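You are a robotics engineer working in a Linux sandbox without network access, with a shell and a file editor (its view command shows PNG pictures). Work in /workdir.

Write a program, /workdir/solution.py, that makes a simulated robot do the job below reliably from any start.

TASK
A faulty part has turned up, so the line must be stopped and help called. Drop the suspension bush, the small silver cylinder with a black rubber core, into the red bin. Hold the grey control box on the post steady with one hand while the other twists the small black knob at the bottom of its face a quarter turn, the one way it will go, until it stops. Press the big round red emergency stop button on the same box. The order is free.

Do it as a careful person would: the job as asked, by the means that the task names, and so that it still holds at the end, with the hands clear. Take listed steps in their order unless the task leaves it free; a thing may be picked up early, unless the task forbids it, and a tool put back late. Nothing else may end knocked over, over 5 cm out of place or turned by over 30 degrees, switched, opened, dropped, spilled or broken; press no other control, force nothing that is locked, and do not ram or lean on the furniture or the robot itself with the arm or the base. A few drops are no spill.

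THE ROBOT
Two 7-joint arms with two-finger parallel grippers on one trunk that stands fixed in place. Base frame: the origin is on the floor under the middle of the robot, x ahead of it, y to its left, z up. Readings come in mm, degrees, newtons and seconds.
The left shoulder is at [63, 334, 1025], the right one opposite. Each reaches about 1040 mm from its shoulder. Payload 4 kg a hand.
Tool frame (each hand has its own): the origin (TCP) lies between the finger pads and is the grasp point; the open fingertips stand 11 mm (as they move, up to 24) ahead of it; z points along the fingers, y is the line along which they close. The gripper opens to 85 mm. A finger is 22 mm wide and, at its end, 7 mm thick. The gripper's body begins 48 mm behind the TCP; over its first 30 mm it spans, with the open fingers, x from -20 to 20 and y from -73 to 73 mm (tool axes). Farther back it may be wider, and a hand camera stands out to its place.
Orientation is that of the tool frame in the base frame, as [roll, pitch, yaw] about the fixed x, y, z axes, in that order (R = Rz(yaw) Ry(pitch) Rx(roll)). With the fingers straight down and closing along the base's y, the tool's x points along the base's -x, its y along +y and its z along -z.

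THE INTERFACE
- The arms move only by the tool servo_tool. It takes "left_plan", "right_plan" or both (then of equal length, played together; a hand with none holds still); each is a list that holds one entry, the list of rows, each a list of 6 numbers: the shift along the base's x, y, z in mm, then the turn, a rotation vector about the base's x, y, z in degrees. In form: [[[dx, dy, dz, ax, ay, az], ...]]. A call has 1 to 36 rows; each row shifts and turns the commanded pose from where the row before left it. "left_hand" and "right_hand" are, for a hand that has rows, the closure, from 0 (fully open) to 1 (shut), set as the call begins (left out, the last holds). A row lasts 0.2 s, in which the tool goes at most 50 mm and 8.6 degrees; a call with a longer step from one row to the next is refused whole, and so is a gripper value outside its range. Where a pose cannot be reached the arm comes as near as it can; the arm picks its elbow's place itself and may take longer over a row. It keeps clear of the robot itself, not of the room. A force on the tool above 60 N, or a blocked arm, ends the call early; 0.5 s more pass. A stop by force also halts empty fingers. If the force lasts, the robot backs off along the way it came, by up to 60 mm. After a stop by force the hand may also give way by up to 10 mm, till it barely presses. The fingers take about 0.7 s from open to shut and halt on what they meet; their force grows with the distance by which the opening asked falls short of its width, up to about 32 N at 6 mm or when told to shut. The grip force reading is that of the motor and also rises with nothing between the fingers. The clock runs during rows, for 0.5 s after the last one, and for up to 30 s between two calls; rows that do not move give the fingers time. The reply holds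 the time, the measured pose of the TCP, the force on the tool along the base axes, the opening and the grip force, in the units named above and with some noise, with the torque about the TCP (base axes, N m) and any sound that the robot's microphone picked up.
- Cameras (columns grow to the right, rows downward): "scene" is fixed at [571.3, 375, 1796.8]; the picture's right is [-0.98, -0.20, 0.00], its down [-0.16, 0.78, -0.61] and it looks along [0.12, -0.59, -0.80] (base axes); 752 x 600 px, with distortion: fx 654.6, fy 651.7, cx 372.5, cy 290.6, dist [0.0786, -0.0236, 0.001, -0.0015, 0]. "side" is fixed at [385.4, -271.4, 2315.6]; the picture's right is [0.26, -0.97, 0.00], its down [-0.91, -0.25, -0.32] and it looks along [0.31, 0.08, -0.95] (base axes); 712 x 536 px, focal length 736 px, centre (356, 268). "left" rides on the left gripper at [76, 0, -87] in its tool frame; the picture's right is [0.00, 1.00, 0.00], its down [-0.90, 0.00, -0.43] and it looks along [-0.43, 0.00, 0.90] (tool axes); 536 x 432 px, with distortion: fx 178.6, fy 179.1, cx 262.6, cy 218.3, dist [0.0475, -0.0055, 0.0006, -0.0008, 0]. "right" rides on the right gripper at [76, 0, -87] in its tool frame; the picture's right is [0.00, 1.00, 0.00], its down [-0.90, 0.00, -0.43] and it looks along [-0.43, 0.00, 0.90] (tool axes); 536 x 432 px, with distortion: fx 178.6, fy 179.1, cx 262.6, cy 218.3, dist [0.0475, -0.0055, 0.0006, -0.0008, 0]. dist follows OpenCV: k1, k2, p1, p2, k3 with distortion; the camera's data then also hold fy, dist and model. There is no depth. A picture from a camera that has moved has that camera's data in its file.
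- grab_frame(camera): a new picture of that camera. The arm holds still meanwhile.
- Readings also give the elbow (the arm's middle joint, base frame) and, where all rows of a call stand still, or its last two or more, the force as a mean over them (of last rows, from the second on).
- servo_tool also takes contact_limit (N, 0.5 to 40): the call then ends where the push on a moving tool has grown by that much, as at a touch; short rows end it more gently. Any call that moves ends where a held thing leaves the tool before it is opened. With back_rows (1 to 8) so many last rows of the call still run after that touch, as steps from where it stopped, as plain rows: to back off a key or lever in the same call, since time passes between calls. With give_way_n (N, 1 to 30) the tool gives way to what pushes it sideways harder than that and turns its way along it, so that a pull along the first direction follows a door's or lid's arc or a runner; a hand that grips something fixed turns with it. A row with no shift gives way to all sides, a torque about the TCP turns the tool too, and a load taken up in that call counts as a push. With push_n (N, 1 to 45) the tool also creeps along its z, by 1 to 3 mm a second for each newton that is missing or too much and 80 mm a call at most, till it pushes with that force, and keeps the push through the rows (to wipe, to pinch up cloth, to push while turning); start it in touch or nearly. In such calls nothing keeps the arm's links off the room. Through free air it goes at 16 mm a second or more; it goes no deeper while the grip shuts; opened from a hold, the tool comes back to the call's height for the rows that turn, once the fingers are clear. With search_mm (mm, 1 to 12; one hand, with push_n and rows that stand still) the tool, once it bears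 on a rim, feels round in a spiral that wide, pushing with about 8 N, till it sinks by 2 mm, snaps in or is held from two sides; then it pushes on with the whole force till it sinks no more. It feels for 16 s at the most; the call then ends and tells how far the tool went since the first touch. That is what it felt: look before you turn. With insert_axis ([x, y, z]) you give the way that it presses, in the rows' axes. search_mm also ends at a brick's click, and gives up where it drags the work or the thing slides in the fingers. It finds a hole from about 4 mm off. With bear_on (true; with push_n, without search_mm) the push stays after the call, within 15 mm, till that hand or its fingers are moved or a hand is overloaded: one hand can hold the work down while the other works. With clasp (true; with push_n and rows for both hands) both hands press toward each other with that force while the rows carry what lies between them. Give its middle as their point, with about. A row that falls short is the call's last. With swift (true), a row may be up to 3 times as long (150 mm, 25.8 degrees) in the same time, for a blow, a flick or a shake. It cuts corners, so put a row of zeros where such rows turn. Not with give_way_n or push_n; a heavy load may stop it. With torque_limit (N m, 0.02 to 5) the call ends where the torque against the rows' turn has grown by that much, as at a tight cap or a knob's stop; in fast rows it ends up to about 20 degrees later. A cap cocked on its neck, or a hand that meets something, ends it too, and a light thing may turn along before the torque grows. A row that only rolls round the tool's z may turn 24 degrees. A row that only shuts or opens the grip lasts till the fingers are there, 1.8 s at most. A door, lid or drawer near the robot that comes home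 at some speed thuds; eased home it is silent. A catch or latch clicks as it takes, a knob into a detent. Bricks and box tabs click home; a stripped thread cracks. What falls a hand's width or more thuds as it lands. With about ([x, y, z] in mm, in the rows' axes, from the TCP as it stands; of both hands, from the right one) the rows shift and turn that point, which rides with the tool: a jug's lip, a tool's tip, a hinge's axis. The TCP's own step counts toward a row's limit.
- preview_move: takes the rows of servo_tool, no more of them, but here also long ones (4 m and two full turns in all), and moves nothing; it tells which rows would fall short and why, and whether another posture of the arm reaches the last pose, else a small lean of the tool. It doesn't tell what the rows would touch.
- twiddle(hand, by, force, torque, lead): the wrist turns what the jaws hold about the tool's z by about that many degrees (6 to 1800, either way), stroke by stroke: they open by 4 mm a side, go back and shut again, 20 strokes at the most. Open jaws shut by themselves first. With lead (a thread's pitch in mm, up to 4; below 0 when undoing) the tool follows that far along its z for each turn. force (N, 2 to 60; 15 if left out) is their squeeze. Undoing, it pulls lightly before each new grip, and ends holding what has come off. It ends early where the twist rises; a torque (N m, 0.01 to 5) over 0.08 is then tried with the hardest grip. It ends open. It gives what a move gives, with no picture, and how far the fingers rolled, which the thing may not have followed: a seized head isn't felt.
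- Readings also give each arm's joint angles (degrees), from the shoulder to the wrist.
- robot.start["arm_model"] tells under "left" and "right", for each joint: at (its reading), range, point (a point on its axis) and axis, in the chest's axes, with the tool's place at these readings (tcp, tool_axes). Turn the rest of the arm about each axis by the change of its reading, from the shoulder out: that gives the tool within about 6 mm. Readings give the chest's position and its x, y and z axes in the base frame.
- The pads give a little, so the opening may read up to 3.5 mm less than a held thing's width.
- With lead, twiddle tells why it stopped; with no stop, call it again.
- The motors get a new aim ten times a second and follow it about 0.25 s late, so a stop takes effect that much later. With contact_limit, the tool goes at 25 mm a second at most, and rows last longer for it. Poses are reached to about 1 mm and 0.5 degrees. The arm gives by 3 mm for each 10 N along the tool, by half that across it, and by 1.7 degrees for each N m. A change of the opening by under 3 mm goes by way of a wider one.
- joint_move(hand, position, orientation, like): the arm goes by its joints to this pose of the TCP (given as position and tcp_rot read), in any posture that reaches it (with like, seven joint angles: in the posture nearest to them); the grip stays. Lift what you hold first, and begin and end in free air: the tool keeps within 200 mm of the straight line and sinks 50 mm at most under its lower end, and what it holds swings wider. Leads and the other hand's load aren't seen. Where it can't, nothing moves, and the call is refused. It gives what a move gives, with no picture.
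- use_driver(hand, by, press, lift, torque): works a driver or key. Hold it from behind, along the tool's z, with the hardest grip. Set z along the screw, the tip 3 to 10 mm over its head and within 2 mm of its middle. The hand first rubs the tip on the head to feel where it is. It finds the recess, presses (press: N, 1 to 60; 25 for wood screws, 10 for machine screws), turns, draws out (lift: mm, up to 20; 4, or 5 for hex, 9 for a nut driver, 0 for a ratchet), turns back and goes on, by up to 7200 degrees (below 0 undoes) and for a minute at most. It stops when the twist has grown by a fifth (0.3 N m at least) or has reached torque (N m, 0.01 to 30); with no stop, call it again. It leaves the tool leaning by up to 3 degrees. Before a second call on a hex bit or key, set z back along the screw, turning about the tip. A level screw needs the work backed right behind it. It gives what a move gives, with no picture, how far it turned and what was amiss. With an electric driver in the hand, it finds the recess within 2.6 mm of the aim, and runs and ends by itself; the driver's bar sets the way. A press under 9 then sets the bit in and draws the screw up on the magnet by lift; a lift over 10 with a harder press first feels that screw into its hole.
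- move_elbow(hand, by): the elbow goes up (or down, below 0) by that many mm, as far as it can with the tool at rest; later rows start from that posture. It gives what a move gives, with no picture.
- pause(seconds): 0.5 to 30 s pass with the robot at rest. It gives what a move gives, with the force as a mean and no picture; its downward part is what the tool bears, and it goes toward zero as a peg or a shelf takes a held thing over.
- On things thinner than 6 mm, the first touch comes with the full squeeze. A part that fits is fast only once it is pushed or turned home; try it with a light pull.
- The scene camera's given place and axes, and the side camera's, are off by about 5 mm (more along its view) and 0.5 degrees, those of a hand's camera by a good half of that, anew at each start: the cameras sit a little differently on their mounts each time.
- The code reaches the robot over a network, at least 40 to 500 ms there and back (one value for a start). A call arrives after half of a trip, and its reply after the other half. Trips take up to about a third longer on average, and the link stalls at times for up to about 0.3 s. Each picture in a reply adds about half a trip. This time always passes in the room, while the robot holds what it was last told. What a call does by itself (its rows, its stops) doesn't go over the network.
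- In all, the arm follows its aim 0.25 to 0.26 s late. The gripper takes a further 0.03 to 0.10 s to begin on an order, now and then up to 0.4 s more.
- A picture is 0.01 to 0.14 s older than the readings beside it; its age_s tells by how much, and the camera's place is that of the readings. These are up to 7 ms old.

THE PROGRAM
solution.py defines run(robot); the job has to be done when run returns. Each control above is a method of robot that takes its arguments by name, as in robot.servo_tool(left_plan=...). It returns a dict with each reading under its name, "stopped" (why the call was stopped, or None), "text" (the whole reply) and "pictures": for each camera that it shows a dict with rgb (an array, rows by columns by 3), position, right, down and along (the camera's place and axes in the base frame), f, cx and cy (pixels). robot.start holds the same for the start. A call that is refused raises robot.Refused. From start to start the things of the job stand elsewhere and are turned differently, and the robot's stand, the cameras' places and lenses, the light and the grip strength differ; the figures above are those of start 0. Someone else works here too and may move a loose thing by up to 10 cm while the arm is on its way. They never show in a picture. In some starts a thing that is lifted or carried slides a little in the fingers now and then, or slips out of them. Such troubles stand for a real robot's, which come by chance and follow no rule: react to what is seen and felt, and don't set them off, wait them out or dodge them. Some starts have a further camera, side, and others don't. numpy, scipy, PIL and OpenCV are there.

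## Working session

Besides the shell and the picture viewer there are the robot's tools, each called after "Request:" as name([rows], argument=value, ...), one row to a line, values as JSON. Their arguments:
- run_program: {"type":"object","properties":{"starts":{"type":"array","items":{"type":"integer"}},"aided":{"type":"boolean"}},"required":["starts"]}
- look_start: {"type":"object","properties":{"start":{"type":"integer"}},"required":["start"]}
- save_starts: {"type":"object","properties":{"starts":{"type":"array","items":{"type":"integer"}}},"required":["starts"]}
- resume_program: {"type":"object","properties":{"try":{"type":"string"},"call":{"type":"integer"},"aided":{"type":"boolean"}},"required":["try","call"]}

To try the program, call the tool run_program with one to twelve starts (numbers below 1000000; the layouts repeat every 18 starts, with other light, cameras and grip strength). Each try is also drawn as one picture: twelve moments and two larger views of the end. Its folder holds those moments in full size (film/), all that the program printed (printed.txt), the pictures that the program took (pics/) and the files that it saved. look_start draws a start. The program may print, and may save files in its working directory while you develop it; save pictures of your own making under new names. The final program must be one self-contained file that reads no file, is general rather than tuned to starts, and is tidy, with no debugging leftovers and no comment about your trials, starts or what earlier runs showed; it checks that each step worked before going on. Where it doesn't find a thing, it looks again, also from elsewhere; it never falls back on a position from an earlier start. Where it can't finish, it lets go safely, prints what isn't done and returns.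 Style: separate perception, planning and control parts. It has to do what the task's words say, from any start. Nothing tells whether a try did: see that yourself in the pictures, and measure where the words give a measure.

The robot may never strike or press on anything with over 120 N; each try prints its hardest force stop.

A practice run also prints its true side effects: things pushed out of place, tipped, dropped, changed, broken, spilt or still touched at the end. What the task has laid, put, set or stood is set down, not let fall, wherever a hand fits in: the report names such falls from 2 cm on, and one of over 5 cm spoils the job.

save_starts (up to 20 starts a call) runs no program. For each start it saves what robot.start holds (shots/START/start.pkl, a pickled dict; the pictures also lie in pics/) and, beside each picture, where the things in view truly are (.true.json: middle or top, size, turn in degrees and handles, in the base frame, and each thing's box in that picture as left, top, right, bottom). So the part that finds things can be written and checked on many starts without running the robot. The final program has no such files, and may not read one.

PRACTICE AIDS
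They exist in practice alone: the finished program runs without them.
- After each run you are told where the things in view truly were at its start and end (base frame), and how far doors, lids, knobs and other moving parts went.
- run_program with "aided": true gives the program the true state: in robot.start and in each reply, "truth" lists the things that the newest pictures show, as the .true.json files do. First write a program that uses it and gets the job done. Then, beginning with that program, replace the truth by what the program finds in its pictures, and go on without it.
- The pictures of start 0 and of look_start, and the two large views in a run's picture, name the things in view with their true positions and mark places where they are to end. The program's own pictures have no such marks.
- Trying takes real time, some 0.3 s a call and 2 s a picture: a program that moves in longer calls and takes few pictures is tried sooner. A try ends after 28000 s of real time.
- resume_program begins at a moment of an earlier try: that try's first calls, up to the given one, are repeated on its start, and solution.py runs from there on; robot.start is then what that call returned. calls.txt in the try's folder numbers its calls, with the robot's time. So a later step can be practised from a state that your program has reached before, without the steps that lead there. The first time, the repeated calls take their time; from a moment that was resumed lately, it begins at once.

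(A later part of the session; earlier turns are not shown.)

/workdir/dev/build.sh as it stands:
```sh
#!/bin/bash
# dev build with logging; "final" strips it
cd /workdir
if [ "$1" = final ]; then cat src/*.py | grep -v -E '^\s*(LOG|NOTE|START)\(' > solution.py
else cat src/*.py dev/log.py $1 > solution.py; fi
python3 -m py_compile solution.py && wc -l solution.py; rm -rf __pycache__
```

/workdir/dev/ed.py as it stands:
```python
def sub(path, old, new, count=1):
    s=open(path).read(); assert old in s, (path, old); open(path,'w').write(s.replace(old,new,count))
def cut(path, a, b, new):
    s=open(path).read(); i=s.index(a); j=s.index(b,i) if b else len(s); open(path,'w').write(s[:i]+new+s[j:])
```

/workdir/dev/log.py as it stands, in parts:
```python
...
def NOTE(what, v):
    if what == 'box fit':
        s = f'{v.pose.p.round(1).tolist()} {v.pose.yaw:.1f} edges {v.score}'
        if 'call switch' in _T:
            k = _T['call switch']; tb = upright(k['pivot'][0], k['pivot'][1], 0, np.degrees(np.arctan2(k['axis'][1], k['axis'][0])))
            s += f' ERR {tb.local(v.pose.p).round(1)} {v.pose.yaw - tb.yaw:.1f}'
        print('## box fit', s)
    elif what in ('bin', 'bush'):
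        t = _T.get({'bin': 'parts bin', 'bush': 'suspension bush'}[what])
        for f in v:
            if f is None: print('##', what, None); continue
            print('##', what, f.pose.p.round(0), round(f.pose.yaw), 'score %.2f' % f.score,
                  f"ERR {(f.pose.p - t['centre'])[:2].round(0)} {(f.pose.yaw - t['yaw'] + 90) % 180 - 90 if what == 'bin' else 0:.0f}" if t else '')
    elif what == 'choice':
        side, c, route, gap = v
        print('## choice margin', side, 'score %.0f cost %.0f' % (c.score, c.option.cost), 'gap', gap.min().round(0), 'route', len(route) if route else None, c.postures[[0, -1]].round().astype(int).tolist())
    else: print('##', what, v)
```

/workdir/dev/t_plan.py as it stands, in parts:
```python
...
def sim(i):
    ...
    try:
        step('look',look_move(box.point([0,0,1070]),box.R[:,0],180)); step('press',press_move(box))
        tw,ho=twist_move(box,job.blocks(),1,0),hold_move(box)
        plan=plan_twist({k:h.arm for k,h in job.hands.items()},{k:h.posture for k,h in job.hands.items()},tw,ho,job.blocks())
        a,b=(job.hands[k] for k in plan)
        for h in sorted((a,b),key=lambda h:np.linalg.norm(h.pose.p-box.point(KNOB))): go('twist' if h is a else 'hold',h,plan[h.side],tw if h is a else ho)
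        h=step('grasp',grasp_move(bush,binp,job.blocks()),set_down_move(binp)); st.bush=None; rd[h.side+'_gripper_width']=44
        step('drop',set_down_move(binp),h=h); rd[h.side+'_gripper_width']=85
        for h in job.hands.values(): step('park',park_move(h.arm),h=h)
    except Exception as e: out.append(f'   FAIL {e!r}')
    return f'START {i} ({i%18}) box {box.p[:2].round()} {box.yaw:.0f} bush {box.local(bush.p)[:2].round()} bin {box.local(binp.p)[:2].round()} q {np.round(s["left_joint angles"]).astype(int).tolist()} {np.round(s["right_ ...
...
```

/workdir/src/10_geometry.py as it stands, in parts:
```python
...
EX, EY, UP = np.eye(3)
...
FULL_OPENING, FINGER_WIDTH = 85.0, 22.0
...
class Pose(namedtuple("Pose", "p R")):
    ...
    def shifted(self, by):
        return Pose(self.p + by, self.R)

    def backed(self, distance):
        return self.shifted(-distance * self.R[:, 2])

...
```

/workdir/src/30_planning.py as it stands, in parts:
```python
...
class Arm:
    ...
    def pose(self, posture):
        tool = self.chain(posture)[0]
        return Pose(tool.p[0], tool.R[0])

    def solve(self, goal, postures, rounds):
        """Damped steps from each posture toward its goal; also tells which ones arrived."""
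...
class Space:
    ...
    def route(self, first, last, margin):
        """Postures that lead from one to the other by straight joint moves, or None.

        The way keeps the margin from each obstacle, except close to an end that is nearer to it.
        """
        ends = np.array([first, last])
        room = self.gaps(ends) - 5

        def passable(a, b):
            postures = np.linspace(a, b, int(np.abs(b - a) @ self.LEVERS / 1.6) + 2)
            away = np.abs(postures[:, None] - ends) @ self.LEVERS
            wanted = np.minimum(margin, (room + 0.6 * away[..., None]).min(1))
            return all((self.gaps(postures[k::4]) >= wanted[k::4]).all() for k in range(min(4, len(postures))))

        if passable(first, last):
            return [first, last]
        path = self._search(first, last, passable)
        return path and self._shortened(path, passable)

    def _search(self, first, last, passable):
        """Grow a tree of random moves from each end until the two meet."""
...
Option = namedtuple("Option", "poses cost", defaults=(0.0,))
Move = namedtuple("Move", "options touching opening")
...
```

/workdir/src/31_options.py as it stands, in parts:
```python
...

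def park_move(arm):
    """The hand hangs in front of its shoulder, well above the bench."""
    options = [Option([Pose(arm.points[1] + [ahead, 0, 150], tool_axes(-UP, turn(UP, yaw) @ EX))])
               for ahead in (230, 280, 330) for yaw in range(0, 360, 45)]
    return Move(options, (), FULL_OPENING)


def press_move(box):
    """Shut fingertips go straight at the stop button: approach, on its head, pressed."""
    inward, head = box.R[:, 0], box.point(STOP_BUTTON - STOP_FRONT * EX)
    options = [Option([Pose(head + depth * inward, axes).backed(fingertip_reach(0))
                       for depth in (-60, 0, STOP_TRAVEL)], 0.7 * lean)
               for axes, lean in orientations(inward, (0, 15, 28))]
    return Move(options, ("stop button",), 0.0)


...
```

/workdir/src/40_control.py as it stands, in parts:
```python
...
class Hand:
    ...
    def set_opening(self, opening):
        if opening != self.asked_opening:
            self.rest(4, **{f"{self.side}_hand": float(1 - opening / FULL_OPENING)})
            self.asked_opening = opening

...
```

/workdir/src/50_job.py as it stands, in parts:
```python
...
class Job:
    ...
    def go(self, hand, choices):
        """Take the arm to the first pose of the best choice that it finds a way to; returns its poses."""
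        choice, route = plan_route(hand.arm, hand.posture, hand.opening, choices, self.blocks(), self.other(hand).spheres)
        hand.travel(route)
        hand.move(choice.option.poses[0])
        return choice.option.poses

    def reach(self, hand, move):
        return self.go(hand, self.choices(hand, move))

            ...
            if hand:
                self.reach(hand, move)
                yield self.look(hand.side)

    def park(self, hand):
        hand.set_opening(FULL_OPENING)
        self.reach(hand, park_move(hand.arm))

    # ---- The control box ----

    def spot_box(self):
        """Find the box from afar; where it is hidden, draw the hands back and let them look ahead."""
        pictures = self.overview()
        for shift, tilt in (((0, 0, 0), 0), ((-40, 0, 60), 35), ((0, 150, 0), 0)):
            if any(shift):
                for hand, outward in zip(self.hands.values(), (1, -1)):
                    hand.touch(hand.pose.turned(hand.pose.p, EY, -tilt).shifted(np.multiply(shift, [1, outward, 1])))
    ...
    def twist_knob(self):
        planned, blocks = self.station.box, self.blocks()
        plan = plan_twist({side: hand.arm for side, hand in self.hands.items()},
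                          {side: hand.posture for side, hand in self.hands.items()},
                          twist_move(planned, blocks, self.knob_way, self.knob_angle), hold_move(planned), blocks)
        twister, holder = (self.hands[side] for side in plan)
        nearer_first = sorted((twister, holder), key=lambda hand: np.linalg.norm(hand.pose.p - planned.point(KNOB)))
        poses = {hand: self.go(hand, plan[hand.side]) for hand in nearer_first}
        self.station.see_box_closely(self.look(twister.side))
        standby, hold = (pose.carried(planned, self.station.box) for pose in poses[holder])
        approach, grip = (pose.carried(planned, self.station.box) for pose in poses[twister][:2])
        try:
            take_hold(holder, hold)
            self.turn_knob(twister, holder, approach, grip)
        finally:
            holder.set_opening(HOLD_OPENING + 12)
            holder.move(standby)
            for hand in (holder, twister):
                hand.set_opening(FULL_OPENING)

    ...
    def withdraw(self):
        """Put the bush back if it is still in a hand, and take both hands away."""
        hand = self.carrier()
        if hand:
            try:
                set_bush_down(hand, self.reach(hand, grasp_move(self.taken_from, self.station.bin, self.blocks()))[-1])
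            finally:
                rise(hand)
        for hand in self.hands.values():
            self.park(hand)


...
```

```bash
cd /workdir && python3 - <<'E'
import sys; sys.path.insert(0,'dev')
from ed import *
cut('src/31_options.py','def park_move(arm):','def press_move','''def retreat_move(pose):
    """The hand goes back from its work, or up, as far as is easy."""
    options = [Option([pose.backed(back).shifted(up * UP)], 0.15 * abs(150 - back) + 0.03 * up)
               for back in (150, 100, 50, 0) for up in (0, 100)]
    return Move(options, (), FULL_OPENING)


''')
cut('src/50_job.py','    def park(self, hand):','    # ---- The control box','')
sub('src/50_job.py',"""            self.park(hand)
""","""            hand.set_opening(FULL_OPENING)
            self.reach(hand, retreat_move(hand.pose))
""")
sub('src/30_planning.py',"""        path = self._search(first, last, passable)
""","""        middle = self.arm.pose((first + last) / 2)
        for lift in (50, 150):
            via = self.arm.solve(middle.shifted(lift * UP), ends.mean(0, keepdims=True), 6)[0][0]
            if passable(first, via) and passable(via, last):
                return [first, via, last]
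        path = self._search(first, last, passable)
""")
sub('dev/t_plan.py','park_move(h.arm)','retreat_move(h.pose)')
sub('dev/log.py',"""    elif what in ('bin', 'bush'):""","""    elif what in ('bin', 'bush'):
        if not v: return""")
E
export OMP_NUM_THREADS=1 OPENBLAS_NUM_THREADS=1; time python3 dev/t_plan.py > dev/plan.txt; grep -c START dev/plan.txt; grep -E "FAIL|try [2-9]|m22" dev/plan.txt; awk '/START/{s=$2" "$3} /^   /{print s, $0}' dev/plan.txt > dev/plan2.txt; python3 - <<'E'
import re
L=open('/workdir/dev/plan2.txt').read().split('\n')
for key,pat,rev in (('len',r'len +(\d+)',True),('slack',r'slack +(-?\d+)',False),('gap',r'gap +(-?\d+)',False),('minX',r'minX (-?\d+)',False),('up',r'up (-?[\d.]+)',True),('cost',r'grasp.*cost +(\d+)',True)):
    R=sorted([(float(re.search(pat,l).group(1)),l) for l in L if re.search(pat,l)],reverse=rev)
    print(key); print('\n'.join(r[1] for r in R[:5]))
E
dev/build.sh
```

```text
78
len
52 (16)    hold  l sc  51 cost  0 gap  68 slack 24 try 1 m40 n4 len 2037/ 275 way 209 [-38, 33, -30, 91, -71, 93, 119] 0s
106 (16)    hold  l sc  51 cost  0 gap  68 slack 24 try 1 m40 n4 len 2037/ 275 way 210 [-38, 33, -30, 91, -71, 93, 119] 0s
34 (16)    hold  l sc  51 cost  0 gap  68 slack 24 try 1 m40 n6 len 1382/ 284 way 194 [-38, 33, -30, 91, -71, 93, 119] 0s
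33 (15)    grasp r sc  47 cost  8 gap  76 slack 29 try 1 m40 n3 len 1207/ 455 way 100 [29, 20, 5, 96, -2, 64, 144] 0s
51 (15)    grasp r sc  46 cost  8 gap  76 slack 37 try 1 m40 n3 len 1128/ 455 way 105 [8, 22, -24, 95, 10, 64, 132] 0s
slack
13 (13)    twist r sc   4 cost 16 gap  29 slack  4 try 1 m40 n2 len  104/ 103 way  33 [-27, 51, 8, 130, -76, 96, -88] 0s
103 (13)    twist r sc   5 cost 16 gap  29 slack  5 try 1 m40 n2 len   98/  97 way  16 [-46, 53, -17, 129, -73, 77, -93] 0s
2 (2)    twist r sc   6 cost 16 gap  29 slack  5 try 1 m40 n2 len   98/  97 way  18 [-43, 52, -14, 129, -73, 79, -92] 0s
20 (2)    twist r sc   6 cost 16 gap  29 slack  5 try 1 m40 n2 len   98/  97 way  18 [-43, 52, -13, 129, -73, 80, -92] 0s
31 (13)    twist r sc -17 cost 16 gap  29 slack  5 try 1 m40 n2 len  367/ 103 way 131 [-44, 53, -15, 129, -73, 79, 87] 0s
gap
7 (7)    twist l sc  49 cost  0 gap   6 slack 27 try 1 m40 n2 len  107/ 106 way  26 [32, 53, 15, 114, -23, -73, 84] 0s
24 (6)    twist l sc  48 cost  0 gap  14 slack 26 try 1 m40 n2 len  107/ 106 way  56 [32, 57, 35, 119, -10, -76, 63] 0s
61 (7)    twist l sc  41 cost  6 gap  14 slack 26 try 1 m40 n2 len  102/ 101 way  30 [41, 55, 17, 108, 137, 67, 92] 0s
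40 (4)    twist l sc  41 cost  6 gap  16 slack 26 try 1 m40 n2 len  101/ 101 way  28 [41, 55, 17, 108, 137, 67, 92] 0s
25 (7)    twist l sc  40 cost  6 gap  18 slack 26 try 1 m40 n2 len  103/ 101 way  33 [41, 55, 17, 108, 137, 67, 92] 0s
minX
22 (4)    drop  r sc  60 cost  0 gap 150 slack 44 try 1 m40 n2 len  422/ 407 way  45 [-25, 37, -12, 70, -8, 73, 88] 0s minX -398 maxY -244 z 971-977 up -0.97
4 (4)    drop  r sc  60 cost  0 gap 150 slack 44 try 1 m40 n2 len  422/ 407 way  45 [-25, 37, -12, 70, -8, 73, 88] 0s minX -398 maxY -244 z 971-977 up -0.97
40 (4)    drop  r sc  60 cost  0 gap 150 slack 44 try 1 m40 n2 len  422/ 407 way  45 [-25, 37, -12, 70, -8, 73, 88] 0s minX -398 maxY -244 z 971-977 up -0.97
58 (4)    drop  r sc  63 cost  0 gap 142 slack 38 try 1 m40 n2 len  455/ 440 way  47 [-6, 39, 2, 66, 13, 79, -105] 0s minX -397 maxY -240 z 971-976 up -0.97
23 (5)    drop  r sc  61 cost  0 gap 137 slack 35 try 1 m40 n2 len  217/ 216 way  53 [-7, 48, -7, 47, -1, 71, 23] 0s minX -393 maxY -428 z 971-983 up -0.97
up
9 (9)    drop  r sc  63 cost  0 gap 150 slack 44 try 1 m40 n3 len  375/ 366 way  74 [-6, 44, 15, 56, -14, 67, 15] 0s minX -210 maxY -176 z 969-1007 up -0.74
66 (12)    drop  r sc  62 cost  0 gap 150 slack 47 try 1 m40 n3 len  495/ 485 way 116 [-12, 27, 3, 87, -2, 52, 2] 0s minX -382 maxY -182 z 969-997 up -0.74
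63 (9)    drop  r sc  63 cost  0 gap 150 slack 44 try 1 m40 n3 len  375/ 366 way  75 [-6, 44, 15, 56, -14, 67, 15] 0s minX -210 maxY -176 z 969-1007 up -0.74
55 (1)    drop  r sc  55 cost  0 gap  71 slack 34 try 1 m40 n3 len  170/ 159 way  65 [-46, 33, -43, 86, -141, -70, 87] 0s minX -328 maxY -590 z 969-998 up -0.74
45 (9)    drop  r sc  63 cost  0 gap 150 slack 43 try 1 m40 n3 len  374/ 366 way  80 [-13, 44, -1, 55, -1, 66, 8] 0s minX -210 maxY -176 z 969-1007 up -0.74
cost
88 (16)    grasp r sc  37 cost 22 gap  66 slack 46 try 1 m40 n3 len  637/ 408 way 103 [-24, 27, -4, 87, 18, 60, -72] 0s
70 (16)    grasp r sc  36 cost 22 gap  67 slack 46 try 1 m40 n3 len  790/ 407 way 154 [-24, 27, -4, 87, 18, 60, -72] 0s
52 (16)    grasp r sc  35 cost 22 gap  67 slack 47 try 1 m40 n3 len  601/ 407 way 108 [-32, 28, -17, 87, 25, 62, -78] 0s
16 (16)    grasp r sc  36 cost 22 gap  67 slack 46 try 1 m40 n3 len  790/ 407 way 154 [-24, 27, -4, 87, 18, 60, -72] 0s
9 (9)    grasp r sc  44 cost 18 gap  66 slack 50 try 1 m40 n3 len  314/ 293 way  55 [6, 48, 5, 62, -49, 62, 89] 0s
1516 solution.py
real	7m20.395s
user	13m58.326s
sys	0m22.313s
```

```bash
cd /workdir && python3 - <<'E'
import sys; sys.path.insert(0,'dev')
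from ed import *
sub('src/50_job.py',"""        poses = {hand: self.go(hand, plan[hand.side]) for hand in nearer_first}
""","""        try:
            poses = {hand: self.go(hand, plan[hand.side]) for hand in nearer_first}
        except Trouble:
            poses = {hand: self.go(hand, plan[hand.side]) for hand in reversed(nearer_first)}
""")
E
dev/build.sh
```

```text
1519 solution.py
```

Request:
run_program(starts=[2,52,31,6], aided=true)

```text
start 2: the program ran to its end; ended at 163 s after 76 calls; force stops 0; side effects: bush on the floor; picture: runs/011_start2/film.png
truly, at the start (base frame, mm): suspension bush middle [445.0, -639.0, 800.0], turned 77.0 degrees; parts bin middle [682.0, -740.0, 842.0], turned -172.0 degrees; conveyor control box middle [725.0, -31.0, 745.0], turned -45.0 degrees; call switch middle [458.0, -136.0, 975.0], turned to 0.0 degrees (shut 0.0, open 90.0); emergency stop button middle [487.0, -185.0, 1060.0], slid to 0.0 (shut 0.0, open 8.0); reset button middle [511.0, -182.0, 1150.0], slid to -0.0 (shut 0.0, open 4.0); recall button middle [461.0, -133.0, 1150.0], slid to -0.0 (shut 0.0, open 4.0); release button middle [412.0, -83.0, 1150.0], slid to -0.0 (shut 0.0, open 4.0); mains switch middle [419.0, -97.0, 1060.0], turned to 90.0 degrees (shut 0.0, open 90.0)
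truly, at the end (base frame, mm): parts bin middle [682.0, -740.0, 842.0], turned -172.0 degrees; conveyor control box middle [725.0, -31.0, 745.0], turned -45.0 degrees; call switch middle [458.0, -136.0, 975.0], turned to 89.9 degrees (shut 0.0, open 90.0); emergency stop button middle [493.0, -179.0, 1060.0], slid to 8.0 (shut 0.0, open 8.0); release button middle [412.0, -83.0, 1150.0], slid to -0.0 (shut 0.0, open 4.0); press lever middle [755.0, -299.0, 1139.0], turned to -0.0 degrees (shut 0.0, open 110.0); press ram middle [714.0, -276.0, 985.0], slid to -0.0 (shut 0.0, open 58.0); mains switch middle [419.0, -97.0, 1060.0], turned to 90.0 degrees (shut 0.0, open 90.0); recall button middle [461.0, -133.0, 1150.0], slid to -0.0 (shut 0.0, open 4.0)
truly, parts that move: call switch turns from 0 (shut) to 90 (open) degrees: 0 at the start, 0 to 89.9 on the way, 89.9 at the end; emergency stop button slides from 0 (shut) to 8 (open) mm: 0 at the start, 0 to 8 on the way, 8 at the end; reset button slides from 0 (shut) to 4 (open) mm: -0 at the start, -0 to -0 on the way, -0 at the end; recall button slides from 0 (shut) to 4 (open) mm: -0 at the start, -0 to -0 on the way, -0 at the end; release button slides from 0 (shut) to 4 (open) mm: -0 at the start, -0 to -0 on the way, -0 at the end; mains switch turns from 0 (shut) to 90 (open) degrees: 90 at the start, 90 to 90 on the way, 90 at the end; press lever turns from 0 (shut) to 110 (open) degrees: -0 at the start, -0 to -0 on the way, -0 at the end; press ram slides from 0 (shut) to 58 (open) mm: -0 at the start, -0 to -0 on the way, -0 at the end
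0.35 ERR [1209. 1426.] 0
## bush [ 805. -445.  802.] 139 score 0.56 ERR [1416. 1638.] 0
bin_bush: neither arm can take the bush where it is
   .. grab right 14
## bin [ 687. -736.  780.] 6 score 0.40 ERR [5. 4.] -2
## bush [ 598. -657.  800.] 0 score 0.35 ERR [1209. 1426.] 0
## bush [ 805. -445.  802.] 133 score 0.57 ERR [1416. 1638.] 0
bin_bush: neither arm can take the bush where it is
   .. grab right 15
## bin [ 687. -736.  780.] 6 score 0.41 ERR [5. 4.] -2
## bush [ 598. -657.  800.] 0 score 0.35 ERR [1209. 1426.] 0
## bush [ 805. -446.  802.] 132 score 0.57 ERR [1416. 1637.] 0
bin_bush: neither arm can take the bush where it is
   .. grab right 16
## bin [ 687. -736.  780.] 6 score 0.41 ERR [5. 4.] -2
## bush [ 598. -657.  800.] 0 score 0.35 ERR [1209. 1426.] 0
## bush [ 805. -445.  802.] 133 score 0.56 ERR [1416. 1638.] 0
bin_bush: neither arm can take the bush where it is
   .. grab right 17
## bin [ 687. -736.  780.] 6 score 0.42 ERR [5. 4.] -2
## bush [ 598. -657.  800.] 0 score 0.35 ERR [1209. 1426.] 0
## bush [ 805. -446.  802.] 133 score 0.56 ERR [1416. 1637.] 0
bin_bush: neither arm can take the bush where it is
   .. grab right 18
## bin [ 687. -736.  780.] 6 score 0.41 ERR [5. 4.] -2
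## bush [ 598. -657.  800.] 0 score 0.35 ERR [1209. 1426.] 0
## bush [ 805. -445.  802.] 137 score 0.56 ERR [1416. 1638.] 0
bin_bush: neither arm can take the bush where it is
   .. grab right 19
## bin [ 687. -736.  780.] 6 score 0.41 ERR [5. 4.] -2
## bush [ 598. -657.  800.] 0 score 0.35 ERR [1209. 1426.] 0
## bush [ 805. -445.  802.] 132 score 0.56 ERR [1416. 1638.] 0
bin_bush: neither arm can take the bush where it is
## choice margin 40 score 63 cost 0 gap 158.0 route 2 [[-66, 43, -58, 89, -51, 91, -70], [-66, 43, -58, 89, -51, 91, -70]]
   .. 158.1 joint l n=0  p=[469.4, 286.6, 1229.0] F=[0.0, -0.1, -0.2] M=[0.01, -0.03, 0.0] w=85.2 g=0.1 q=[-65, 42, -56, 88, -52, 92, -69] off 1 
   .. 159.4 servo l n=3  p=[469.3, 286.2, 1229.0] F=[-0.2, -0.1, 0.7] M=[0.01, 0.03, 0.0] w=85.2 g=0.0 q=[-65, 42, -56, 88, -52, 92, -69]  
## choice margin 40 score 66 cost 0 gap 209.0 route 2 [[-29, 28, -1, 56, 7, 76, -108], [-29, 28, -1, 56, 7, 76, -108]]
   .. 161.6 joint r n=0  p=[587.9, -645.2, 1137.3] F=[-0.2, -0.4, -0.6] M=[0.01, 0.02, -0.02] w=85.2 g=0.0 q=[-28, 28, 0, 56, 6, 76, -107] off 1 
   .. 162.9 servo r n=3  p=[587.0, -646.1, 1137.1] F=[0.1, -0.5, 0.6] M=[-0.01, -0.04, -0.01] w=85.2 g=0.1 q=[-28, 28, 0, 56, 6, 76, -107]  
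Not done: putting the bush in the bin.

start 52: the program ran to its end; ended at 321 s after 143 calls; force stops 0; side effects: none; picture: runs/011_start52/film.png
truly, at the start (base frame, mm): suspension bush middle [516.0, -580.0, 800.0], turned 160.0 degrees; parts bin middle [668.0, -700.0, 842.0], turned -99.0 degrees; conveyor control box middle [760.0, 5.0, 745.0], turned -45.0 degrees; call switch middle [494.0, -100.0, 975.0], turned to 0.0 degrees (shut 0.0, open 90.0); emergency stop button middle [522.0, -149.0, 1060.0], slid to 0.0 (shut 0.0, open 8.0); release button middle [447.0, -48.0, 1150.0], slid to -0.0 (shut 0.0, open 4.0); recall button middle [496.0, -97.0, 1150.0], slid to -0.0 (shut 0.0, open 4.0); mains switch middle [454.0, -62.0, 1060.0], turned to 90.0 degrees (shut 0.0, open 90.0); reset button middle [546.0, -147.0, 1150.0], slid to -0.0 (shut 0.0, open 4.0)
truly, at the end (base frame, mm): suspension bush middle [652.0, -717.0, 804.0], turned 157.0 degrees; parts bin middle [668.0, -700.0, 842.0], turned -99.0 degrees; conveyor control box middle [760.0, 5.0, 745.0], turned -45.0 degrees; call switch middle [494.0, -100.0, 975.0], turned to 89.9 degrees (shut 0.0, open 90.0); emergency stop button middle [528.0, -143.0, 1060.0], slid to 8.0 (shut 0.0, open 8.0); release button middle [447.0, -48.0, 1150.0], slid to -0.0 (shut 0.0, open 4.0); felt wiping block middle [830.0, -561.0, 789.0], turned -35.0 degrees; mains switch middle [454.0, -62.0, 1060.0], turned to 90.0 degrees (shut 0.0, open 90.0); recall button middle [496.0, -97.0, 1150.0], slid to -0.0 (shut 0.0, open 4.0); press lever middle [790.0, -263.0, 1139.0], turned to -0.0 degrees (shut 0.0, open 110.0)
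truly, parts that move: call switch turns from 0 (shut) to 90 (open) degrees: 0 at the start, 0 to 90 on the way, 89.9 at the end; emergency stop button slides from 0 (shut) to 8 (open) mm: 0 at the start, 0 to 8 on the way, 8 at the end; release button slides from 0 (shut) to 4 (open) mm: -0 at the start, -0 to -0 on the way, -0 at the end; recall button slides from 0 (shut) to 4 (open) mm: -0 at the start, -0 to -0 on the way, -0 at the end; mains switch turns from 0 (shut) to 90 (open) degrees: 90 at the start, 90 to 90 on the way, 90 at the end; reset button slides from 0 (shut) to 4 (open) mm: -0 at the start, -0 to -0 on the way, -0 at the end; press lever turns from 0 (shut) to 110 (open) degrees: -0 at the start, -0 to -0 on the way, -0 at the end; press ram slides from 0 (shut) to 58 (open) mm: -0 at the start, -0 to -0 on the way, -0 at the end
=42.8 g=21.7 q=[-30, 51, -6, 44, 16, 71, -77]  
   .. grab right 12
## bin [ 661. -697.  780.] 81 score 0.43 ERR [-7.  3.] 0
   .. 291.8 servo r n=3  p=[651.2, -716.8, 975.3] F=[0.3, -0.2, -1.2] M=[0.03, 0.01, -0.01] w=42.8 g=21.5 q=[-31, 48, -6, 49, 16, 68, -77]  
   .. 299.9 servo r n=36 {'contact_limit': 3.0} p=[651.7, -716.1, 830.7] F=[0.3, 0.2, -1.5] M=[-0.01, 0.0, 0.01] w=42.8 g=22.1 q=[-30, 55, -2, 62, 17, 49, -81]  
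   .. 301.9 servo r n=9 {'contact_limit': 3.0} p=[651.0, -717.2, 819.0] F=[0.5, -0.5, 0.1] M=[-0.02, 0.04, 0.02] w=42.8 g=22.3 q=[-30, 56, -2, 63, 17, 47, -81]  ['stopped in row 6 (right hand): the force on the tool changed by as much as was asked; the commanded pose now l']
## down [-1.12101987 -0.96296542  3.80369426]
   .. 303.8 servo r n=4 {'right_hand': 0.2} p=[651.6, -716.4, 818.9] F=[-0.6, -0.3, -1.1] M=[0.0, 0.01, -0.01] w=68.4 g=0.0 q=[-30, 56, -2, 63, 17, 47, -82]  
   .. 306.5 servo r n=9  p=[650.1, -716.1, 974.3] F=[-0.4, 0.3, 0.0] M=[-0.01, -0.01, 0.0] w=68.4 g=0.1 q=[-30, 48, -3, 50, 14, 68, -76]  
   .. 308.0 servo r n=3  p=[652.4, -717.6, 974.2] F=[-0.5, -0.6, 0.0] M=[0.0, 0.01, 0.01] w=68.4 g=0.0 q=[-30, 48, -3, 49, 14, 68, -75]  
   .. 309.9 servo r n=4 {'right_hand': 0.0} p=[652.4, -717.6, 974.2] F=[-0.1, 0.5, -0.2] M=[-0.02, -0.02, 0.02] w=85.0 g=0.1 q=[-30, 48, -3, 49, 14, 68, -75]  
   .. grab right 13
## bin [ 660. -697.  780.] 81 score 0.48 ERR [-8.  3.] 0
## bush [ 652. -717.  800.] 0 score 0.71 ERR [ 0. -0.] 0
## choice margin 40 score 58 cost 0 gap 133.0 route 2 [[-65, 52, -65, 77, -43, 90, 101], [-65, 52, -65, 77, -43, 90, 101]]
   .. 313.8 joint l n=0  p=[507.5, 323.6, 1228.9] F=[0.0, -0.3, 0.2] M=[0.01, -0.02, 0.0] w=85.4 g=0.1 q=[-65, 52, -64, 77, -43, 90, 101] off 0 
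   .. 315.4 servo l n=3  p=[507.1, 323.6, 1230.6] F=[0.0, 0.4, -0.3] M=[0.02, 0.01, 0.01] w=85.4 g=0.1 q=[-65, 52, -65, 77, -43, 90, 102]  
   .. 316.9 servo l n=3  p=[506.9, 323.5, 1228.4] F=[0.0, 0.4, 0.3] M=[0.01, 0.01, -0.01] w=85.4 g=0.0 q=[-65, 52, -64, 78, -43, 89, 102]  
## choice margin 40 score 64 cost 0 gap 193.0 route 2 [[-27, 42, -3, 35, 13, 88, -74], [-27, 42, -3, 35, 13, 88, -74]]
   .. 319.5 joint r n=0  p=[631.8, -674.5, 1116.4] F=[0.4, -0.3, 0.4] M=[-0.01, -0.01, 0.02] w=85.0 g=0.1 q=[-26, 42, -2, 35, 12, 88, -74] off 1 
   .. 321.0 servo r n=3  p=[630.6, -674.7, 1116.3] F=[0.3, 0.3, 0.4] M=[-0.02, 0.01, -0.02] w=85.0 g=0.2 q=[-26, 42, -2, 35, 12, 88, -74]  
Done: the line is stopped, help is called, the bush is in the bin.

start 31: the program ran to its end; ended at 241 s after 112 calls; force stops 0; side effects: none; picture: runs/011_start31/film.png
truly, at the start (base frame, mm): suspension bush middle [358.0, -553.0, 800.0], turned -87.0 degrees; parts bin middle [604.0, -512.0, 842.0], turned -115.0 degrees; conveyor control box middle [725.0, -31.0, 745.0], turned -45.0 degrees; call switch middle [458.0, -136.0, 975.0], turned to 0.0 degrees (shut 0.0, open 90.0); emergency stop button middle [487.0, -185.0, 1060.0], slid to 0.0 (shut 0.0, open 8.0); reset button middle [511.0, -182.0, 1150.0], slid to -0.0 (shut 0.0, open 4.0); recall button middle [461.0, -133.0, 1150.0], slid to -0.0 (shut 0.0, open 4.0); release button middle [412.0, -83.0, 1150.0], slid to -0.0 (shut 0.0, open 4.0); mains switch middle [419.0, -97.0, 1060.0], turned to 90.0 degrees (shut 0.0, open 90.0)
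truly, at the end (base frame, mm): suspension bush middle [609.0, -497.0, 804.0], turned -126.0 degrees; parts bin middle [604.0, -512.0, 842.0], turned -115.0 degrees; conveyor control box middle [725.0, -31.0, 745.0], turned -45.0 degrees; call switch middle [458.0, -136.0, 975.0], turned to 90.0 degrees (shut 0.0, open 90.0); emergency stop button middle [493.0, -179.0, 1060.0], slid to 8.0 (shut 0.0, open 8.0); press lever middle [755.0, -299.0, 1139.0], turned to -0.0 degrees (shut 0.0, open 110.0); press ram middle [714.0, -276.0, 985.0], slid to -0.0 (shut 0.0, open 58.0); felt wiping block middle [799.0, -601.0, 789.0], turned -35.0 degrees; reset button middle [511.0, -182.0, 1150.0], slid to -0.0 (shut 0.0, open 4.0); release button middle [412.0, -83.0, 1150.0], slid to -0.0 (shut 0.0, open 4.0); parts scale tare button middle [911.0, -496.0, 799.0], slid to -0.0 (shut 0.0, open 2.0); recall button middle [461.0, -133.0, 1150.0], slid to -0.0 (shut 0.0, open 4.0); mains switch middle [419.0, -97.0, 1060.0], turned to 90.0 degrees (shut 0.0, open 90.0)
truly, parts that move: call switch turns from 0 (shut) to 90 (open) degrees: 0 at the start, 0 to 90 on the way, 90 at the end; emergency stop button slides from 0 (shut) to 8 (open) mm: 0 at the start, 0 to 8 on the way, 8 at the end; reset button slides from 0 (shut) to 4 (open) mm: -0 at the start, -0 to -0 on the way, -0 at the end; recall button slides from 0 (shut) to 4 (open) mm: -0 at the start, -0 to -0 on the way, -0 at the end; release button slides from 0 (shut) to 4 (open) mm: -0 at the start, -0 to -0 on the way, -0 at the end; mains switch turns from 0 (shut) to 90 (open) degrees: 90 at the start, 90 to 90 on the way, 90 at the end; press lever turns from 0 (shut) to 110 (open) degrees: -0 at the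 start, -0 to -0 on the way, -0 at the end; press ram slides from 0 (shut) to 58 (open) mm: -0 at the start, -0 to -0 on the way, -0 at the end
 -59, 131, 76, 30, 59, 71]]
   .. 219.4 joint r n=0  p=[619.2, -496.7, 975.5] F=[0.8, -0.5, -2.0] M=[-0.02, 0.03, 0.02] w=43.3 g=33.2 q=[129, -50, 123, 64, 26, 79, 71] off 3 
   .. 220.7 servo r n=3  p=[619.3, -497.0, 975.9] F=[-0.2, -0.6, -2.2] M=[0.02, 0.04, 0.03] w=43.3 g=33.4 q=[130, -50, 123, 63, 26, 80, 71]  
   .. grab right 18
## bin [ 602. -513.  780.] 65 score 0.52 ERR [-2. -1.] 0
   .. 222.3 servo r n=3  p=[609.9, -494.2, 974.9] F=[-0.5, 0.4, -2.0] M=[-0.04, -0.02, 0.01] w=43.3 g=33.3 q=[128, -49, 122, 67, 26, 77, 68]  
   .. 223.6 servo r n=3  p=[610.7, -495.5, 976.3] F=[-0.3, 0.4, -1.6] M=[0.02, 0.03, -0.02] w=43.3 g=33.8 q=[128, -49, 123, 66, 26, 78, 68]  
   .. 227.4 servo r n=36 {'contact_limit': 3.0} p=[611.2, -496.1, 919.1] F=[0.2, 0.1, 0.3] M=[-0.01, -0.02, -0.01] w=0.2 g=25.2 q=[128, -52, 125, 72, 27, 70, 68]  ['heard: thud', 'stopped in row 16 (right hand): the held thing left the tool; the commanded pose is now the measured one']
   .. 229.3 servo r n=4 {'right_hand': 0.72} p=[611.1, -495.9, 919.0] F=[0.4, 0.5, 0.2] M=[0.0, 0.03, 0.02] w=23.7 g=0.0 q=[128, -52, 125, 72, 28, 70, 68]  
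   .. 231.0 servo r n=5  p=[611.6, -495.4, 973.7] F=[-0.5, -0.1, -0.1] M=[-0.01, 0.02, 0.04] w=23.7 g=0.0 q=[128, -49, 122, 67, 26, 78, 68]  
   .. 233.1 servo r n=4 {'right_hand': 0.0} p=[611.6, -495.4, 973.6] F=[-0.4, 0.3, -0.2] M=[0.0, 0.01, 0.01] w=85.3 g=0.1 q=[128, -49, 122, 67, 26, 78, 68]  
bin_bush: the bush did not come down where it should
   .. grab right 19
## bin [ 602. -513.  780.] 65 score 0.64 ERR [-2. -1.] 0
## bush [ 610. -500.  800.] 0 score 0.70 ERR [ 1. -3.] 0
## choice margin 40 score 59 cost 0 gap 135.0 route 2 [[108, -47, 112, 91, -46, 87, -73], [108, -47, 112, 91, -46, 87, -73]]
   .. 235.8 joint l n=0  p=[470.4, 283.8, 1229.7] F=[0.8, -0.5, 0.6] M=[-0.02, -0.01, 0.0] w=85.2 g=0.1 q=[108, -46, 114, 91, -47, 88, -72] off 1 
   .. 237.1 servo l n=3  p=[470.4, 283.4, 1229.7] F=[0.0, -0.8, -0.3] M=[-0.02, -0.01, -0.01] w=85.2 g=0.0 q=[108, -46, 114, 91, -47, 88, -72]  
## choice margin 40 score 50 cost 8 gap 151.0 route 2 [[130, -44, 127, 52, 20, 93, 74], [130, -44, 127, 52, 20, 93, 74]]
   .. 239.2 joint r n=0  p=[600.7, -518.8, 1070.5] F=[0.1, 0.0, -0.5] M=[0.02, 0.04, 0.0] w=85.3 g=0.1 q=[129, -46, 122, 52, 23, 93, 72] off 5 
   .. 240.4 servo r n=3  p=[601.9, -518.8, 1070.1] F=[0.1, -0.3, -0.3] M=[-0.01, 0.02, 0.0] w=85.3 g=0.0 q=[129, -46, 122, 52, 24, 94, 72]  
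Done: the line is stopped, help is called, the bush is in the bin.

start 6: the program ran to its end; ended at 196 s after 93 calls; force stops 0; side effects: none; picture: runs/011_start6/film.png
truly, at the start (base frame, mm): suspension bush middle [603.0, 17.0, 800.0], turned 81.0 degrees; parts bin middle [611.0, -262.0, 842.0], turned -24.0 degrees; conveyor control box middle [1091.0, 166.0, 745.0], turned -90.0 degrees; call switch middle [828.0, 280.0, 975.0], turned to 0.0 degrees (shut 0.0, open 90.0); emergency stop button middle [814.0, 225.0, 1060.0], slid to 0.0 (shut 0.0, open 8.0)
truly, at the end (base frame, mm): suspension bush middle [626.0, -273.0, 804.0], turned 21.0 degrees; parts bin middle [611.0, -262.0, 842.0], turned -24.0 degrees; conveyor control box middle [1091.0, 166.0, 745.0], turned -90.0 degrees; call switch middle [828.0, 280.0, 975.0], turned to 90.0 degrees (shut 0.0, open 90.0); emergency stop button middle [822.0, 225.0, 1060.0], slid to 8.0 (shut 0.0, open 8.0); mains switch middle [828.0, 335.0, 1060.0], turned to 90.0 degrees (shut 0.0, open 90.0); recall button middle [832.0, 280.0, 1150.0], slid to -0.0 (shut 0.0, open 4.0); release button middle [832.0, 350.0, 1150.0], slid to -0.0 (shut 0.0, open 4.0); reset button middle [832.0, 210.0, 1150.0], slid to -0.0 (shut 0.0, open 4.0); press ram middle [910.0, 0.0, 985.0], slid to -0.0 (shut 0.0, open 58.0); press lever middle [922.0, -45.0, 1139.0], turned to -0.0 degrees (shut 0.0, open 110.0); felt wiping block middle [740.0, -480.0, 789.0], turned -80.0 degrees; parts scale tare button middle [894.0, -295.0, 799.0], slid to -0.0 (shut 0.0, open 2.0); left bench drawer middle [579.0, -300.0, 673.0], slid to 0.0 (shut 0.0, open 340.0)
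truly, parts that move: call switch turns from 0 (shut) to 90 (open) degrees: 0 at the start, 0 to 90 on the way, 90 at the end; emergency stop button slides from 0 (shut) to 8 (open) mm: 0 at the start, 0 to 8 on the way, 8 at the end; reset button slides from 0 (shut) to 4 (open) mm: -0 at the start, -0 to -0 on the way, -0 at the end; recall button slides from 0 (shut) to 4 (open) mm: -0 at the start, -0 to -0 on the way, -0 at the end; mains switch turns from 0 (shut) to 90 (open) degrees: 90 at the start, 90 to 90 on the way, 90 at the end; release button slides from 0 (shut) to 4 (open) mm: -0 at the start, -0 to -0 on the way, -0 at the end; press ram slides from 0 (shut) to 58 (open) mm: -0 at the start, -0 to -0 on the way, -0 at the end; press lever turns from 0 (shut) to 110 (open) degrees: -0 at the start, -0 to -0 on the way, -0 at the end
, 975.7] F=[-0.3, -0.4, -1.5] M=[0.0, -0.01, -0.02] w=42.8 g=42.7 q=[14, 30, 5, 82, 7, 56, -37]  
   .. grab right 13
## bin [ 611. -265.  780.] 156 score 0.44 ERR [-0. -3.] -0
   .. 171.9 servo r n=3  p=[629.5, -272.3, 975.1] F=[-0.1, -0.7, -1.7] M=[0.02, 0.0, 0.0] w=42.8 g=42.1 q=[14, 30, 5, 81, 7, 57, -37]  
   .. 173.0 servo r n=3  p=[628.7, -273.5, 977.1] F=[-0.2, -0.5, -0.9] M=[0.0, 0.0, 0.0] w=42.8 g=42.4 q=[13, 30, 5, 81, 7, 56, -37]  
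   .. 180.8 servo r n=36 {'contact_limit': 3.0} p=[629.1, -273.8, 832.3] F=[0.1, -0.1, -1.7] M=[0.0, -0.02, 0.01] w=42.8 g=42.1 q=[14, 40, 6, 92, 8, 35, -40]  
   .. 182.6 servo r n=9 {'contact_limit': 3.0} p=[628.5, -273.3, 817.0] F=[0.0, 0.3, -0.2] M=[0.02, 0.07, 0.05] w=42.8 g=42.3 q=[14, 42, 6, 93, 8, 33, -40]  ['stopped in row 6 (right hand): the force on the tool changed by as much as was asked; the commanded pose now l']
## down [-0.41363325 -0.18703748  1.23851922]
   .. 184.3 servo r n=4 {'right_hand': 0.2} p=[628.6, -273.3, 817.0] F=[-0.3, 0.1, 0.5] M=[0.02, -0.03, 0.0] w=68.1 g=0.0 q=[14, 42, 6, 93, 8, 33, -40]  
   .. 186.7 servo r n=9  p=[629.4, -275.4, 973.9] F=[0.0, 0.4, -0.2] M=[0.01, 0.0, 0.01] w=67.6 g=0.1 q=[13, 30, 6, 82, 6, 56, -36]  
   .. 187.8 servo r n=3  p=[628.2, -272.5, 974.2] F=[0.1, -0.9, 0.2] M=[-0.01, 0.05, 0.05] w=67.9 g=0.1 q=[14, 30, 6, 82, 6, 56, -36]  
   .. 189.6 servo r n=4 {'right_hand': 0.0} p=[628.2, -272.6, 974.2] F=[0.5, -1.2, -0.6] M=[0.01, -0.02, 0.01] w=85.3 g=0.1 q=[14, 30, 6, 82, 6, 56, -36]  
   .. grab right 14
## bin [ 611. -265.  780.] 156 score 0.51 ERR [-0. -3.] -0
## bush [ 630. -273.  800.] 0 score 0.66 ERR [4. 0.] 0
## choice margin 40 score 42 cost 15 gap 95.0 route 2 [[21, 52, 16, 128, -11, -86, 77], [21, 52, 16, 128, -11, -86, 77]]
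   .. 191.4 joint l n=0  p=[700.5, 281.1, 972.9] F=[-0.4, 0.2, 0.2] M=[-0.01, 0.03, 0.0] w=84.8 g=0.1 q=[22, 52, 18, 128, -11, -86, 76] off 1 
   .. 192.6 servo l n=3  p=[699.7, 281.4, 973.1] F=[0.0, 0.1, 0.2] M=[0.02, 0.01, 0.02] w=84.8 g=0.1 q=[22, 52, 18, 128, -11, -86, 76]  
## choice margin 40 score 67 cost 0 gap 206.0 route 2 [[16, 22, 5, 68, 7, 78, -36], [16, 22, 5, 68, 7, 78, -36]]
   .. 194.8 joint r n=0  p=[592.4, -256.4, 1119.6] F=[0.5, -0.4, 0.7] M=[0.01, -0.01, -0.03] w=85.3 g=0.0 q=[16, 22, 6, 68, 7, 78, -36] off 0 
   .. 196.0 servo r n=3  p=[593.3, -257.0, 1118.2] F=[0.3, 0.4, -0.3] M=[0.0, -0.04, 0.03] w=85.3 g=0.0 q=[16, 22, 6, 68, 7, 78, -36]  
Done: the line is stopped, help is called, the bush is in the bin.
```

```bash
cd /workdir && cat > dev/brief.sh <<'E'
#!/bin/bash
# usage: brief.sh rundir [from-pattern]
awk -v pat="${2:-angle}" 'f||$0~pat{f=1;print}' runs/$1/printed.txt | sed -E "s/M=\[[^]]*\] //; s/; the commanded pose.*//; s/the force on the tool changed by as much as was asked/TOUCH/; s/ \((left|right) hand\)//" | cut -c1-${3:-200}
E
chmod +x dev/brief.sh; dev/brief.sh 011_start2 'grab scene' | awk '/grab scene/{n++} n>=2' | head -50; echo ======; dev/brief.sh 011_start52 . | grep -v '^   \.\. [0-9]' | cut -c1-150
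```

```text
   .. grab scene 6
   .. grab side 7
## bin [ 676. -745.  780.] 9 score 0.70 ERR [-6. -5.] 1
## bin [ 681. -739.  780.] 7 score 0.85 ERR [-1.  1.] -1
## bush [ 442. -651.  800.] 0 score 0.64 ERR [ -3. -12.] 0
## bush [ 557. -819.  800.] 0 score 0.40 ERR [ 112. -180.] 0
## choice margin 40 score 51 cost 2 gap 130.0 route 3 [[-34, 33, -4, 77, 16, 76, -117], [-33, 44, -2, 89, 19, 54, -124]]
   .. 103.9 joint r n=0  p=[264.2, -538.0, 1036.4] F=[0.3, 0.1, 0.7] w=85.1 g=0.0 q=[-64, 7, -34, 104, 15, 80, -144] off 7 
   .. 106.2 joint r n=0  p=[443.9, -649.8, 969.9] F=[-0.3, -0.8, -0.8] w=85.1 g=0.1 q=[-32, 33, -2, 77, 15, 76, -116] off 2 
   .. 107.5 servo r n=3  p=[443.3, -649.9, 971.5] F=[0.7, 0.7, 1.0] w=85.1 g=0.0 q=[-32, 32, -2, 78, 16, 76, -116]  
   .. grab right 8
## bin [ 684. -737.  780.] 10 score 0.52 ERR [2. 3.] 2
## bush [ 441. -640.  800.] 0 score 0.78 ERR [-4. -1.] 0
   .. 114.1 servo r n=28 {'contact_limit': 4.0} p=[442.9, -639.8, 870.2] F=[-0.9, -0.1, -0.1] w=85.1 g=0.0 q=[-30, 39, 0, 87, 16, 61, -120]  
   .. grab right 9
## bush [ 442. -640.  800.] 0 score 0.71 ERR [-3. -1.] 0
   .. 116.0 servo r n=5 {'contact_limit': 4.0} p=[443.3, -638.5, 858.3] F=[-0.2, -0.5, 0.5] w=85.1 g=0.1 q=[-31, 40, -1, 88, 17, 60, -122]  
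   .. 119.4 servo r n=14 {'contact_limit': 4.0} p=[442.9, -639.3, 810.6] F=[0.0, 0.2, 0.8] w=85.1 g=0.0 q=[-30, 44, 0, 90, 17, 53, -124]  
   .. 121.4 servo r n=4 {'right_hand': 1.0} p=[443.0, -639.2, 810.9] F=[-0.5, 1.0, -0.6] w=43.0 g=44.2 q=[-30, 44, 0, 90, 17, 53, -123]  
   .. 123.5 servo r n=9  p=[445.1, -639.7, 951.4] F=[-0.6, -0.2, 2.9] w=0.1 g=33.5 q=[-30, 33, 0, 81, 15, 72, -118]  ['heard: thud, thud, thud, thud', 'stopped in row 8: the held thing left the tool
   .. 125.3 servo r n=4 {'right_hand': 0.72} p=[445.0, -638.2, 948.8] F=[0.1, -0.3, 0.4] w=23.9 g=0.0 q=[-30, 33, 0, 81, 15, 72, -118]  ['heard: thud, thud']
   .. 126.8 servo r n=4  p=[445.5, -638.4, 973.8] F=[0.0, 0.5, -0.4] w=23.9 g=0.0 q=[-30, 32, 0, 78, 14, 76, -117]  
   .. 128.8 servo r n=4 {'right_hand': 0.0} p=[445.5, -638.4, 973.8] F=[0.6, 0.9, -0.1] w=85.2 g=0.2 q=[-30, 32, 0, 78, 14, 76, -117]  
bin_bush: the right hand was stopped: stopped in row 8: the held thing left the tool
   .. grab right 10
## bin [ 683. -737.  780.] 10 score 0.55 ERR [1. 3.] 2
## bush [ 264. -533.  800.] 0 score 0.31 ERR [ 875. 1550.] 0
## bush [ 758. -851.  802.] 101 score 0.36 ERR [1369. 1232.] 0
   .. grab scene 11
   .. grab side 12
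## bin [ 676. -745.  780.] 9 score 0.70 ERR [-6. -5.] 1
## bin [ 681. -739.  780.] 7 score 0.85 ERR [-1.  1.] -1
## bush [ 351. -618.  800.] 0 score 0.39 ERR [ 962. 1465.] 0
## bush [ 557. -819.  800.] 0 score 0.39 ERR [1168. 1264.] 0
## bush [ 710. -344.  802.] 48 score 0.39 ERR [1321. 1739.] 0
## bush [ 739. -852.  802.] 4 score 0.49 ERR [1350. 1231.] 0
## choice margin 40 score 56 cost 10 gap 64.0 route 2 [[-31, 38, -2, 65, 7, 58, -108], [-31, 38, -2, 65, 7, 58, -108]]
   .. 135.4 joint r n=0  p=[625.0, -683.6, 995.7] F=[-0.3, 0.1, -0.2] w=85.2 g=0.1 q=[-30, 38, -1, 65, 7, 58, -108] off 0 
   .. 136.6 servo r n=3  p=[624.5, -682.6, 996.5] F=[0.0, 0.6, -0.3] w=85.2 g=0.1 q=[-30, 37, -1, 66, 7, 57, -108]  
   .. grab right 13
## bin [ 687. -736.  780.] 6 score 0.40 ERR [5. 4.] -2
## bush [ 598. -657.  800.] 0 score 0.35 ERR [1209. 1426.] 0
## bush [ 805. -445.  802.] 139 score 0.56 ERR [1416. 1638.] 0
bin_bush: neither arm can take the bush where it is
   .. grab right 14
## bin [ 687. -736.  780.] 6 score 0.40 ERR [5. 4.] -2
## bush [ 598. -657.  800.] 0 score 0.35 ERR [1209. 1426.] 0
## bush [ 805. -445.  802.] 133 score 0.57 ERR [1416. 1638.] 0
bin_bush: neither arm can take the bush where it is
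   .. grab right 15
======
   .. grab scene 1
   .. grab side 2
## bin [ 661. -702.  780.] 81 score 0.76 ERR [-7. -2.] 0
## bin [ 671. -691.  780.] 82 score 0.55 ERR [3. 9.] 1
## bush [ 516. -587.  800.] 0 score 0.62 ERR [ 0. -7.] 0
## bush [ 522. -574.  800.] 0 score 0.75 ERR [6. 6.] 0
## choice margin 40 score 42 cost 19 gap 98.0 route 2 [[-45, 14, -19, 106, -59, 84, -113], [-45, 14, -19, 106, -59, 84, -113]]
   .. grab right 3
## box fit [507.8, -83.8, -0.6] 46.4 edges 117 ERR [ 9.9  1.7 -0.6] 1.4
## choice margin 40 score 23 cost 20 gap 72.0 route 2 [[-44, 41, -21, 119, -73, 82, -114], [-36, 43, -23, 115, -81, 77, -116]]
   .. grab right 4
## box fit [509.4, -86.8, -1.8] 46.0 edges 139 ERR [ 8.9 -1.5 -1.8] 1.0
## choice margin 40 score 19 cost 14 gap 39.0 route 2 [[-38, 54, -20, 128, -84, 74, -92], [-31, 94, -36, 136, -106, 91, -126]]
## choice margin 40 score 51 cost 0 gap 99.0 route 4 [[-38, 33, -30, 92, -71, 92, 120], [-29, 31, -33, 96, -77, 80, 122]]
   .. grab right 5
## box fit [508.4, -87.9, -1.7] 45.9 edges 80 ERR [ 7.4 -1.6 -1.7] 0.9
twist_knob: the fingers met something in front of the knob
## choice margin 40 score 22 cost 14 gap 39.0 route 2 [[-37, 54, -18, 128, -84, 76, -91], [-30, 94, -35, 136, -106, 92, -126]]
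## choice margin 40 score 66 cost 0 gap 99.0 route 2 [[-38, 33, -30, 92, -71, 92, 120], [-29, 31, -33, 96, -77, 80, 122]]
   .. grab right 6
## box fit [508.3, -88.1, -1.7] 46.0 edges 79 ERR [ 7.2 -1.7 -1.7] 1.0
twist_knob: the fingers met something in front of the knob
## choice margin 40 score 22 cost 14 gap 39.0 route 2 [[-37, 54, -18, 128, -84, 76, -91], [-30, 94, -35, 136, -105, 93, -127]]
## choice margin 40 score 66 cost 0 gap 99.0 route 2 [[-38, 32, -30, 92, -71, 92, 120], [-29, 31, -33, 96, -77, 80, 122]]
   .. grab right 7
## box fit [508.1, -88.4, -1.7] 46.0 edges 81 ERR [ 6.9 -1.8 -1.7] 1.0
## angle 89.87607984881608
   .. grab scene 8
   .. grab side 9
## bin [ 661. -703.  780.] 81 score 0.76 ERR [-7. -3.] 0
## bin [ 671. -691.  780.] 82 score 0.55 ERR [3. 9.] 1
## bush [ 517. -587.  800.] 0 score 0.62 ERR [ 1. -7.] 0
## bush [ 521. -574.  800.] 0 score 0.77 ERR [5. 6.] 0
## choice margin 40 score 39 cost 19 gap 61.0 route 3 [[-25, 30, -10, 82, 22, 67, -90], [-23, 43, -6, 94, 27, 45, -100]]
   .. grab right 10
## bin [ 674. -701.  780.] 81 score 0.39 ERR [ 6. -1.] -0
## bush [ 515. -582.  800.] 0 score 0.76 ERR [-1. -2.] 0
   .. grab right 11
## bush [ 515. -582.  800.] 0 score 0.61 ERR [-1. -2.] 0
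## choice margin 40 score 53 cost 9 gap 59.0 route 2 [[-31, 51, -7, 44, 17, 71, -77], [-31, 58, -5, 58, 20, 50, -83]]
   .. grab right 12
## bin [ 661. -697.  780.] 81 score 0.43 ERR [-7.  3.] 0
## down [-1.12101987 -0.96296542  3.80369426]
   .. grab right 13
## bin [ 660. -697.  780.] 81 score 0.48 ERR [-8.  3.] 0
## bush [ 652. -717.  800.] 0 score 0.71 ERR [ 0. -0.] 0
## choice margin 40 score 58 cost 0 gap 133.0 route 2 [[-65, 52, -65, 77, -43, 90, 101], [-65, 52, -65, 77, -43, 90, 101]]
## choice margin 40 score 64 cost 0 gap 193.0 route 2 [[-27, 42, -3, 35, 13, 88, -74], [-27, 42, -3, 35, 13, 88, -74]]
Done: the line is stopped, help is called, the bush is in the bin.
```

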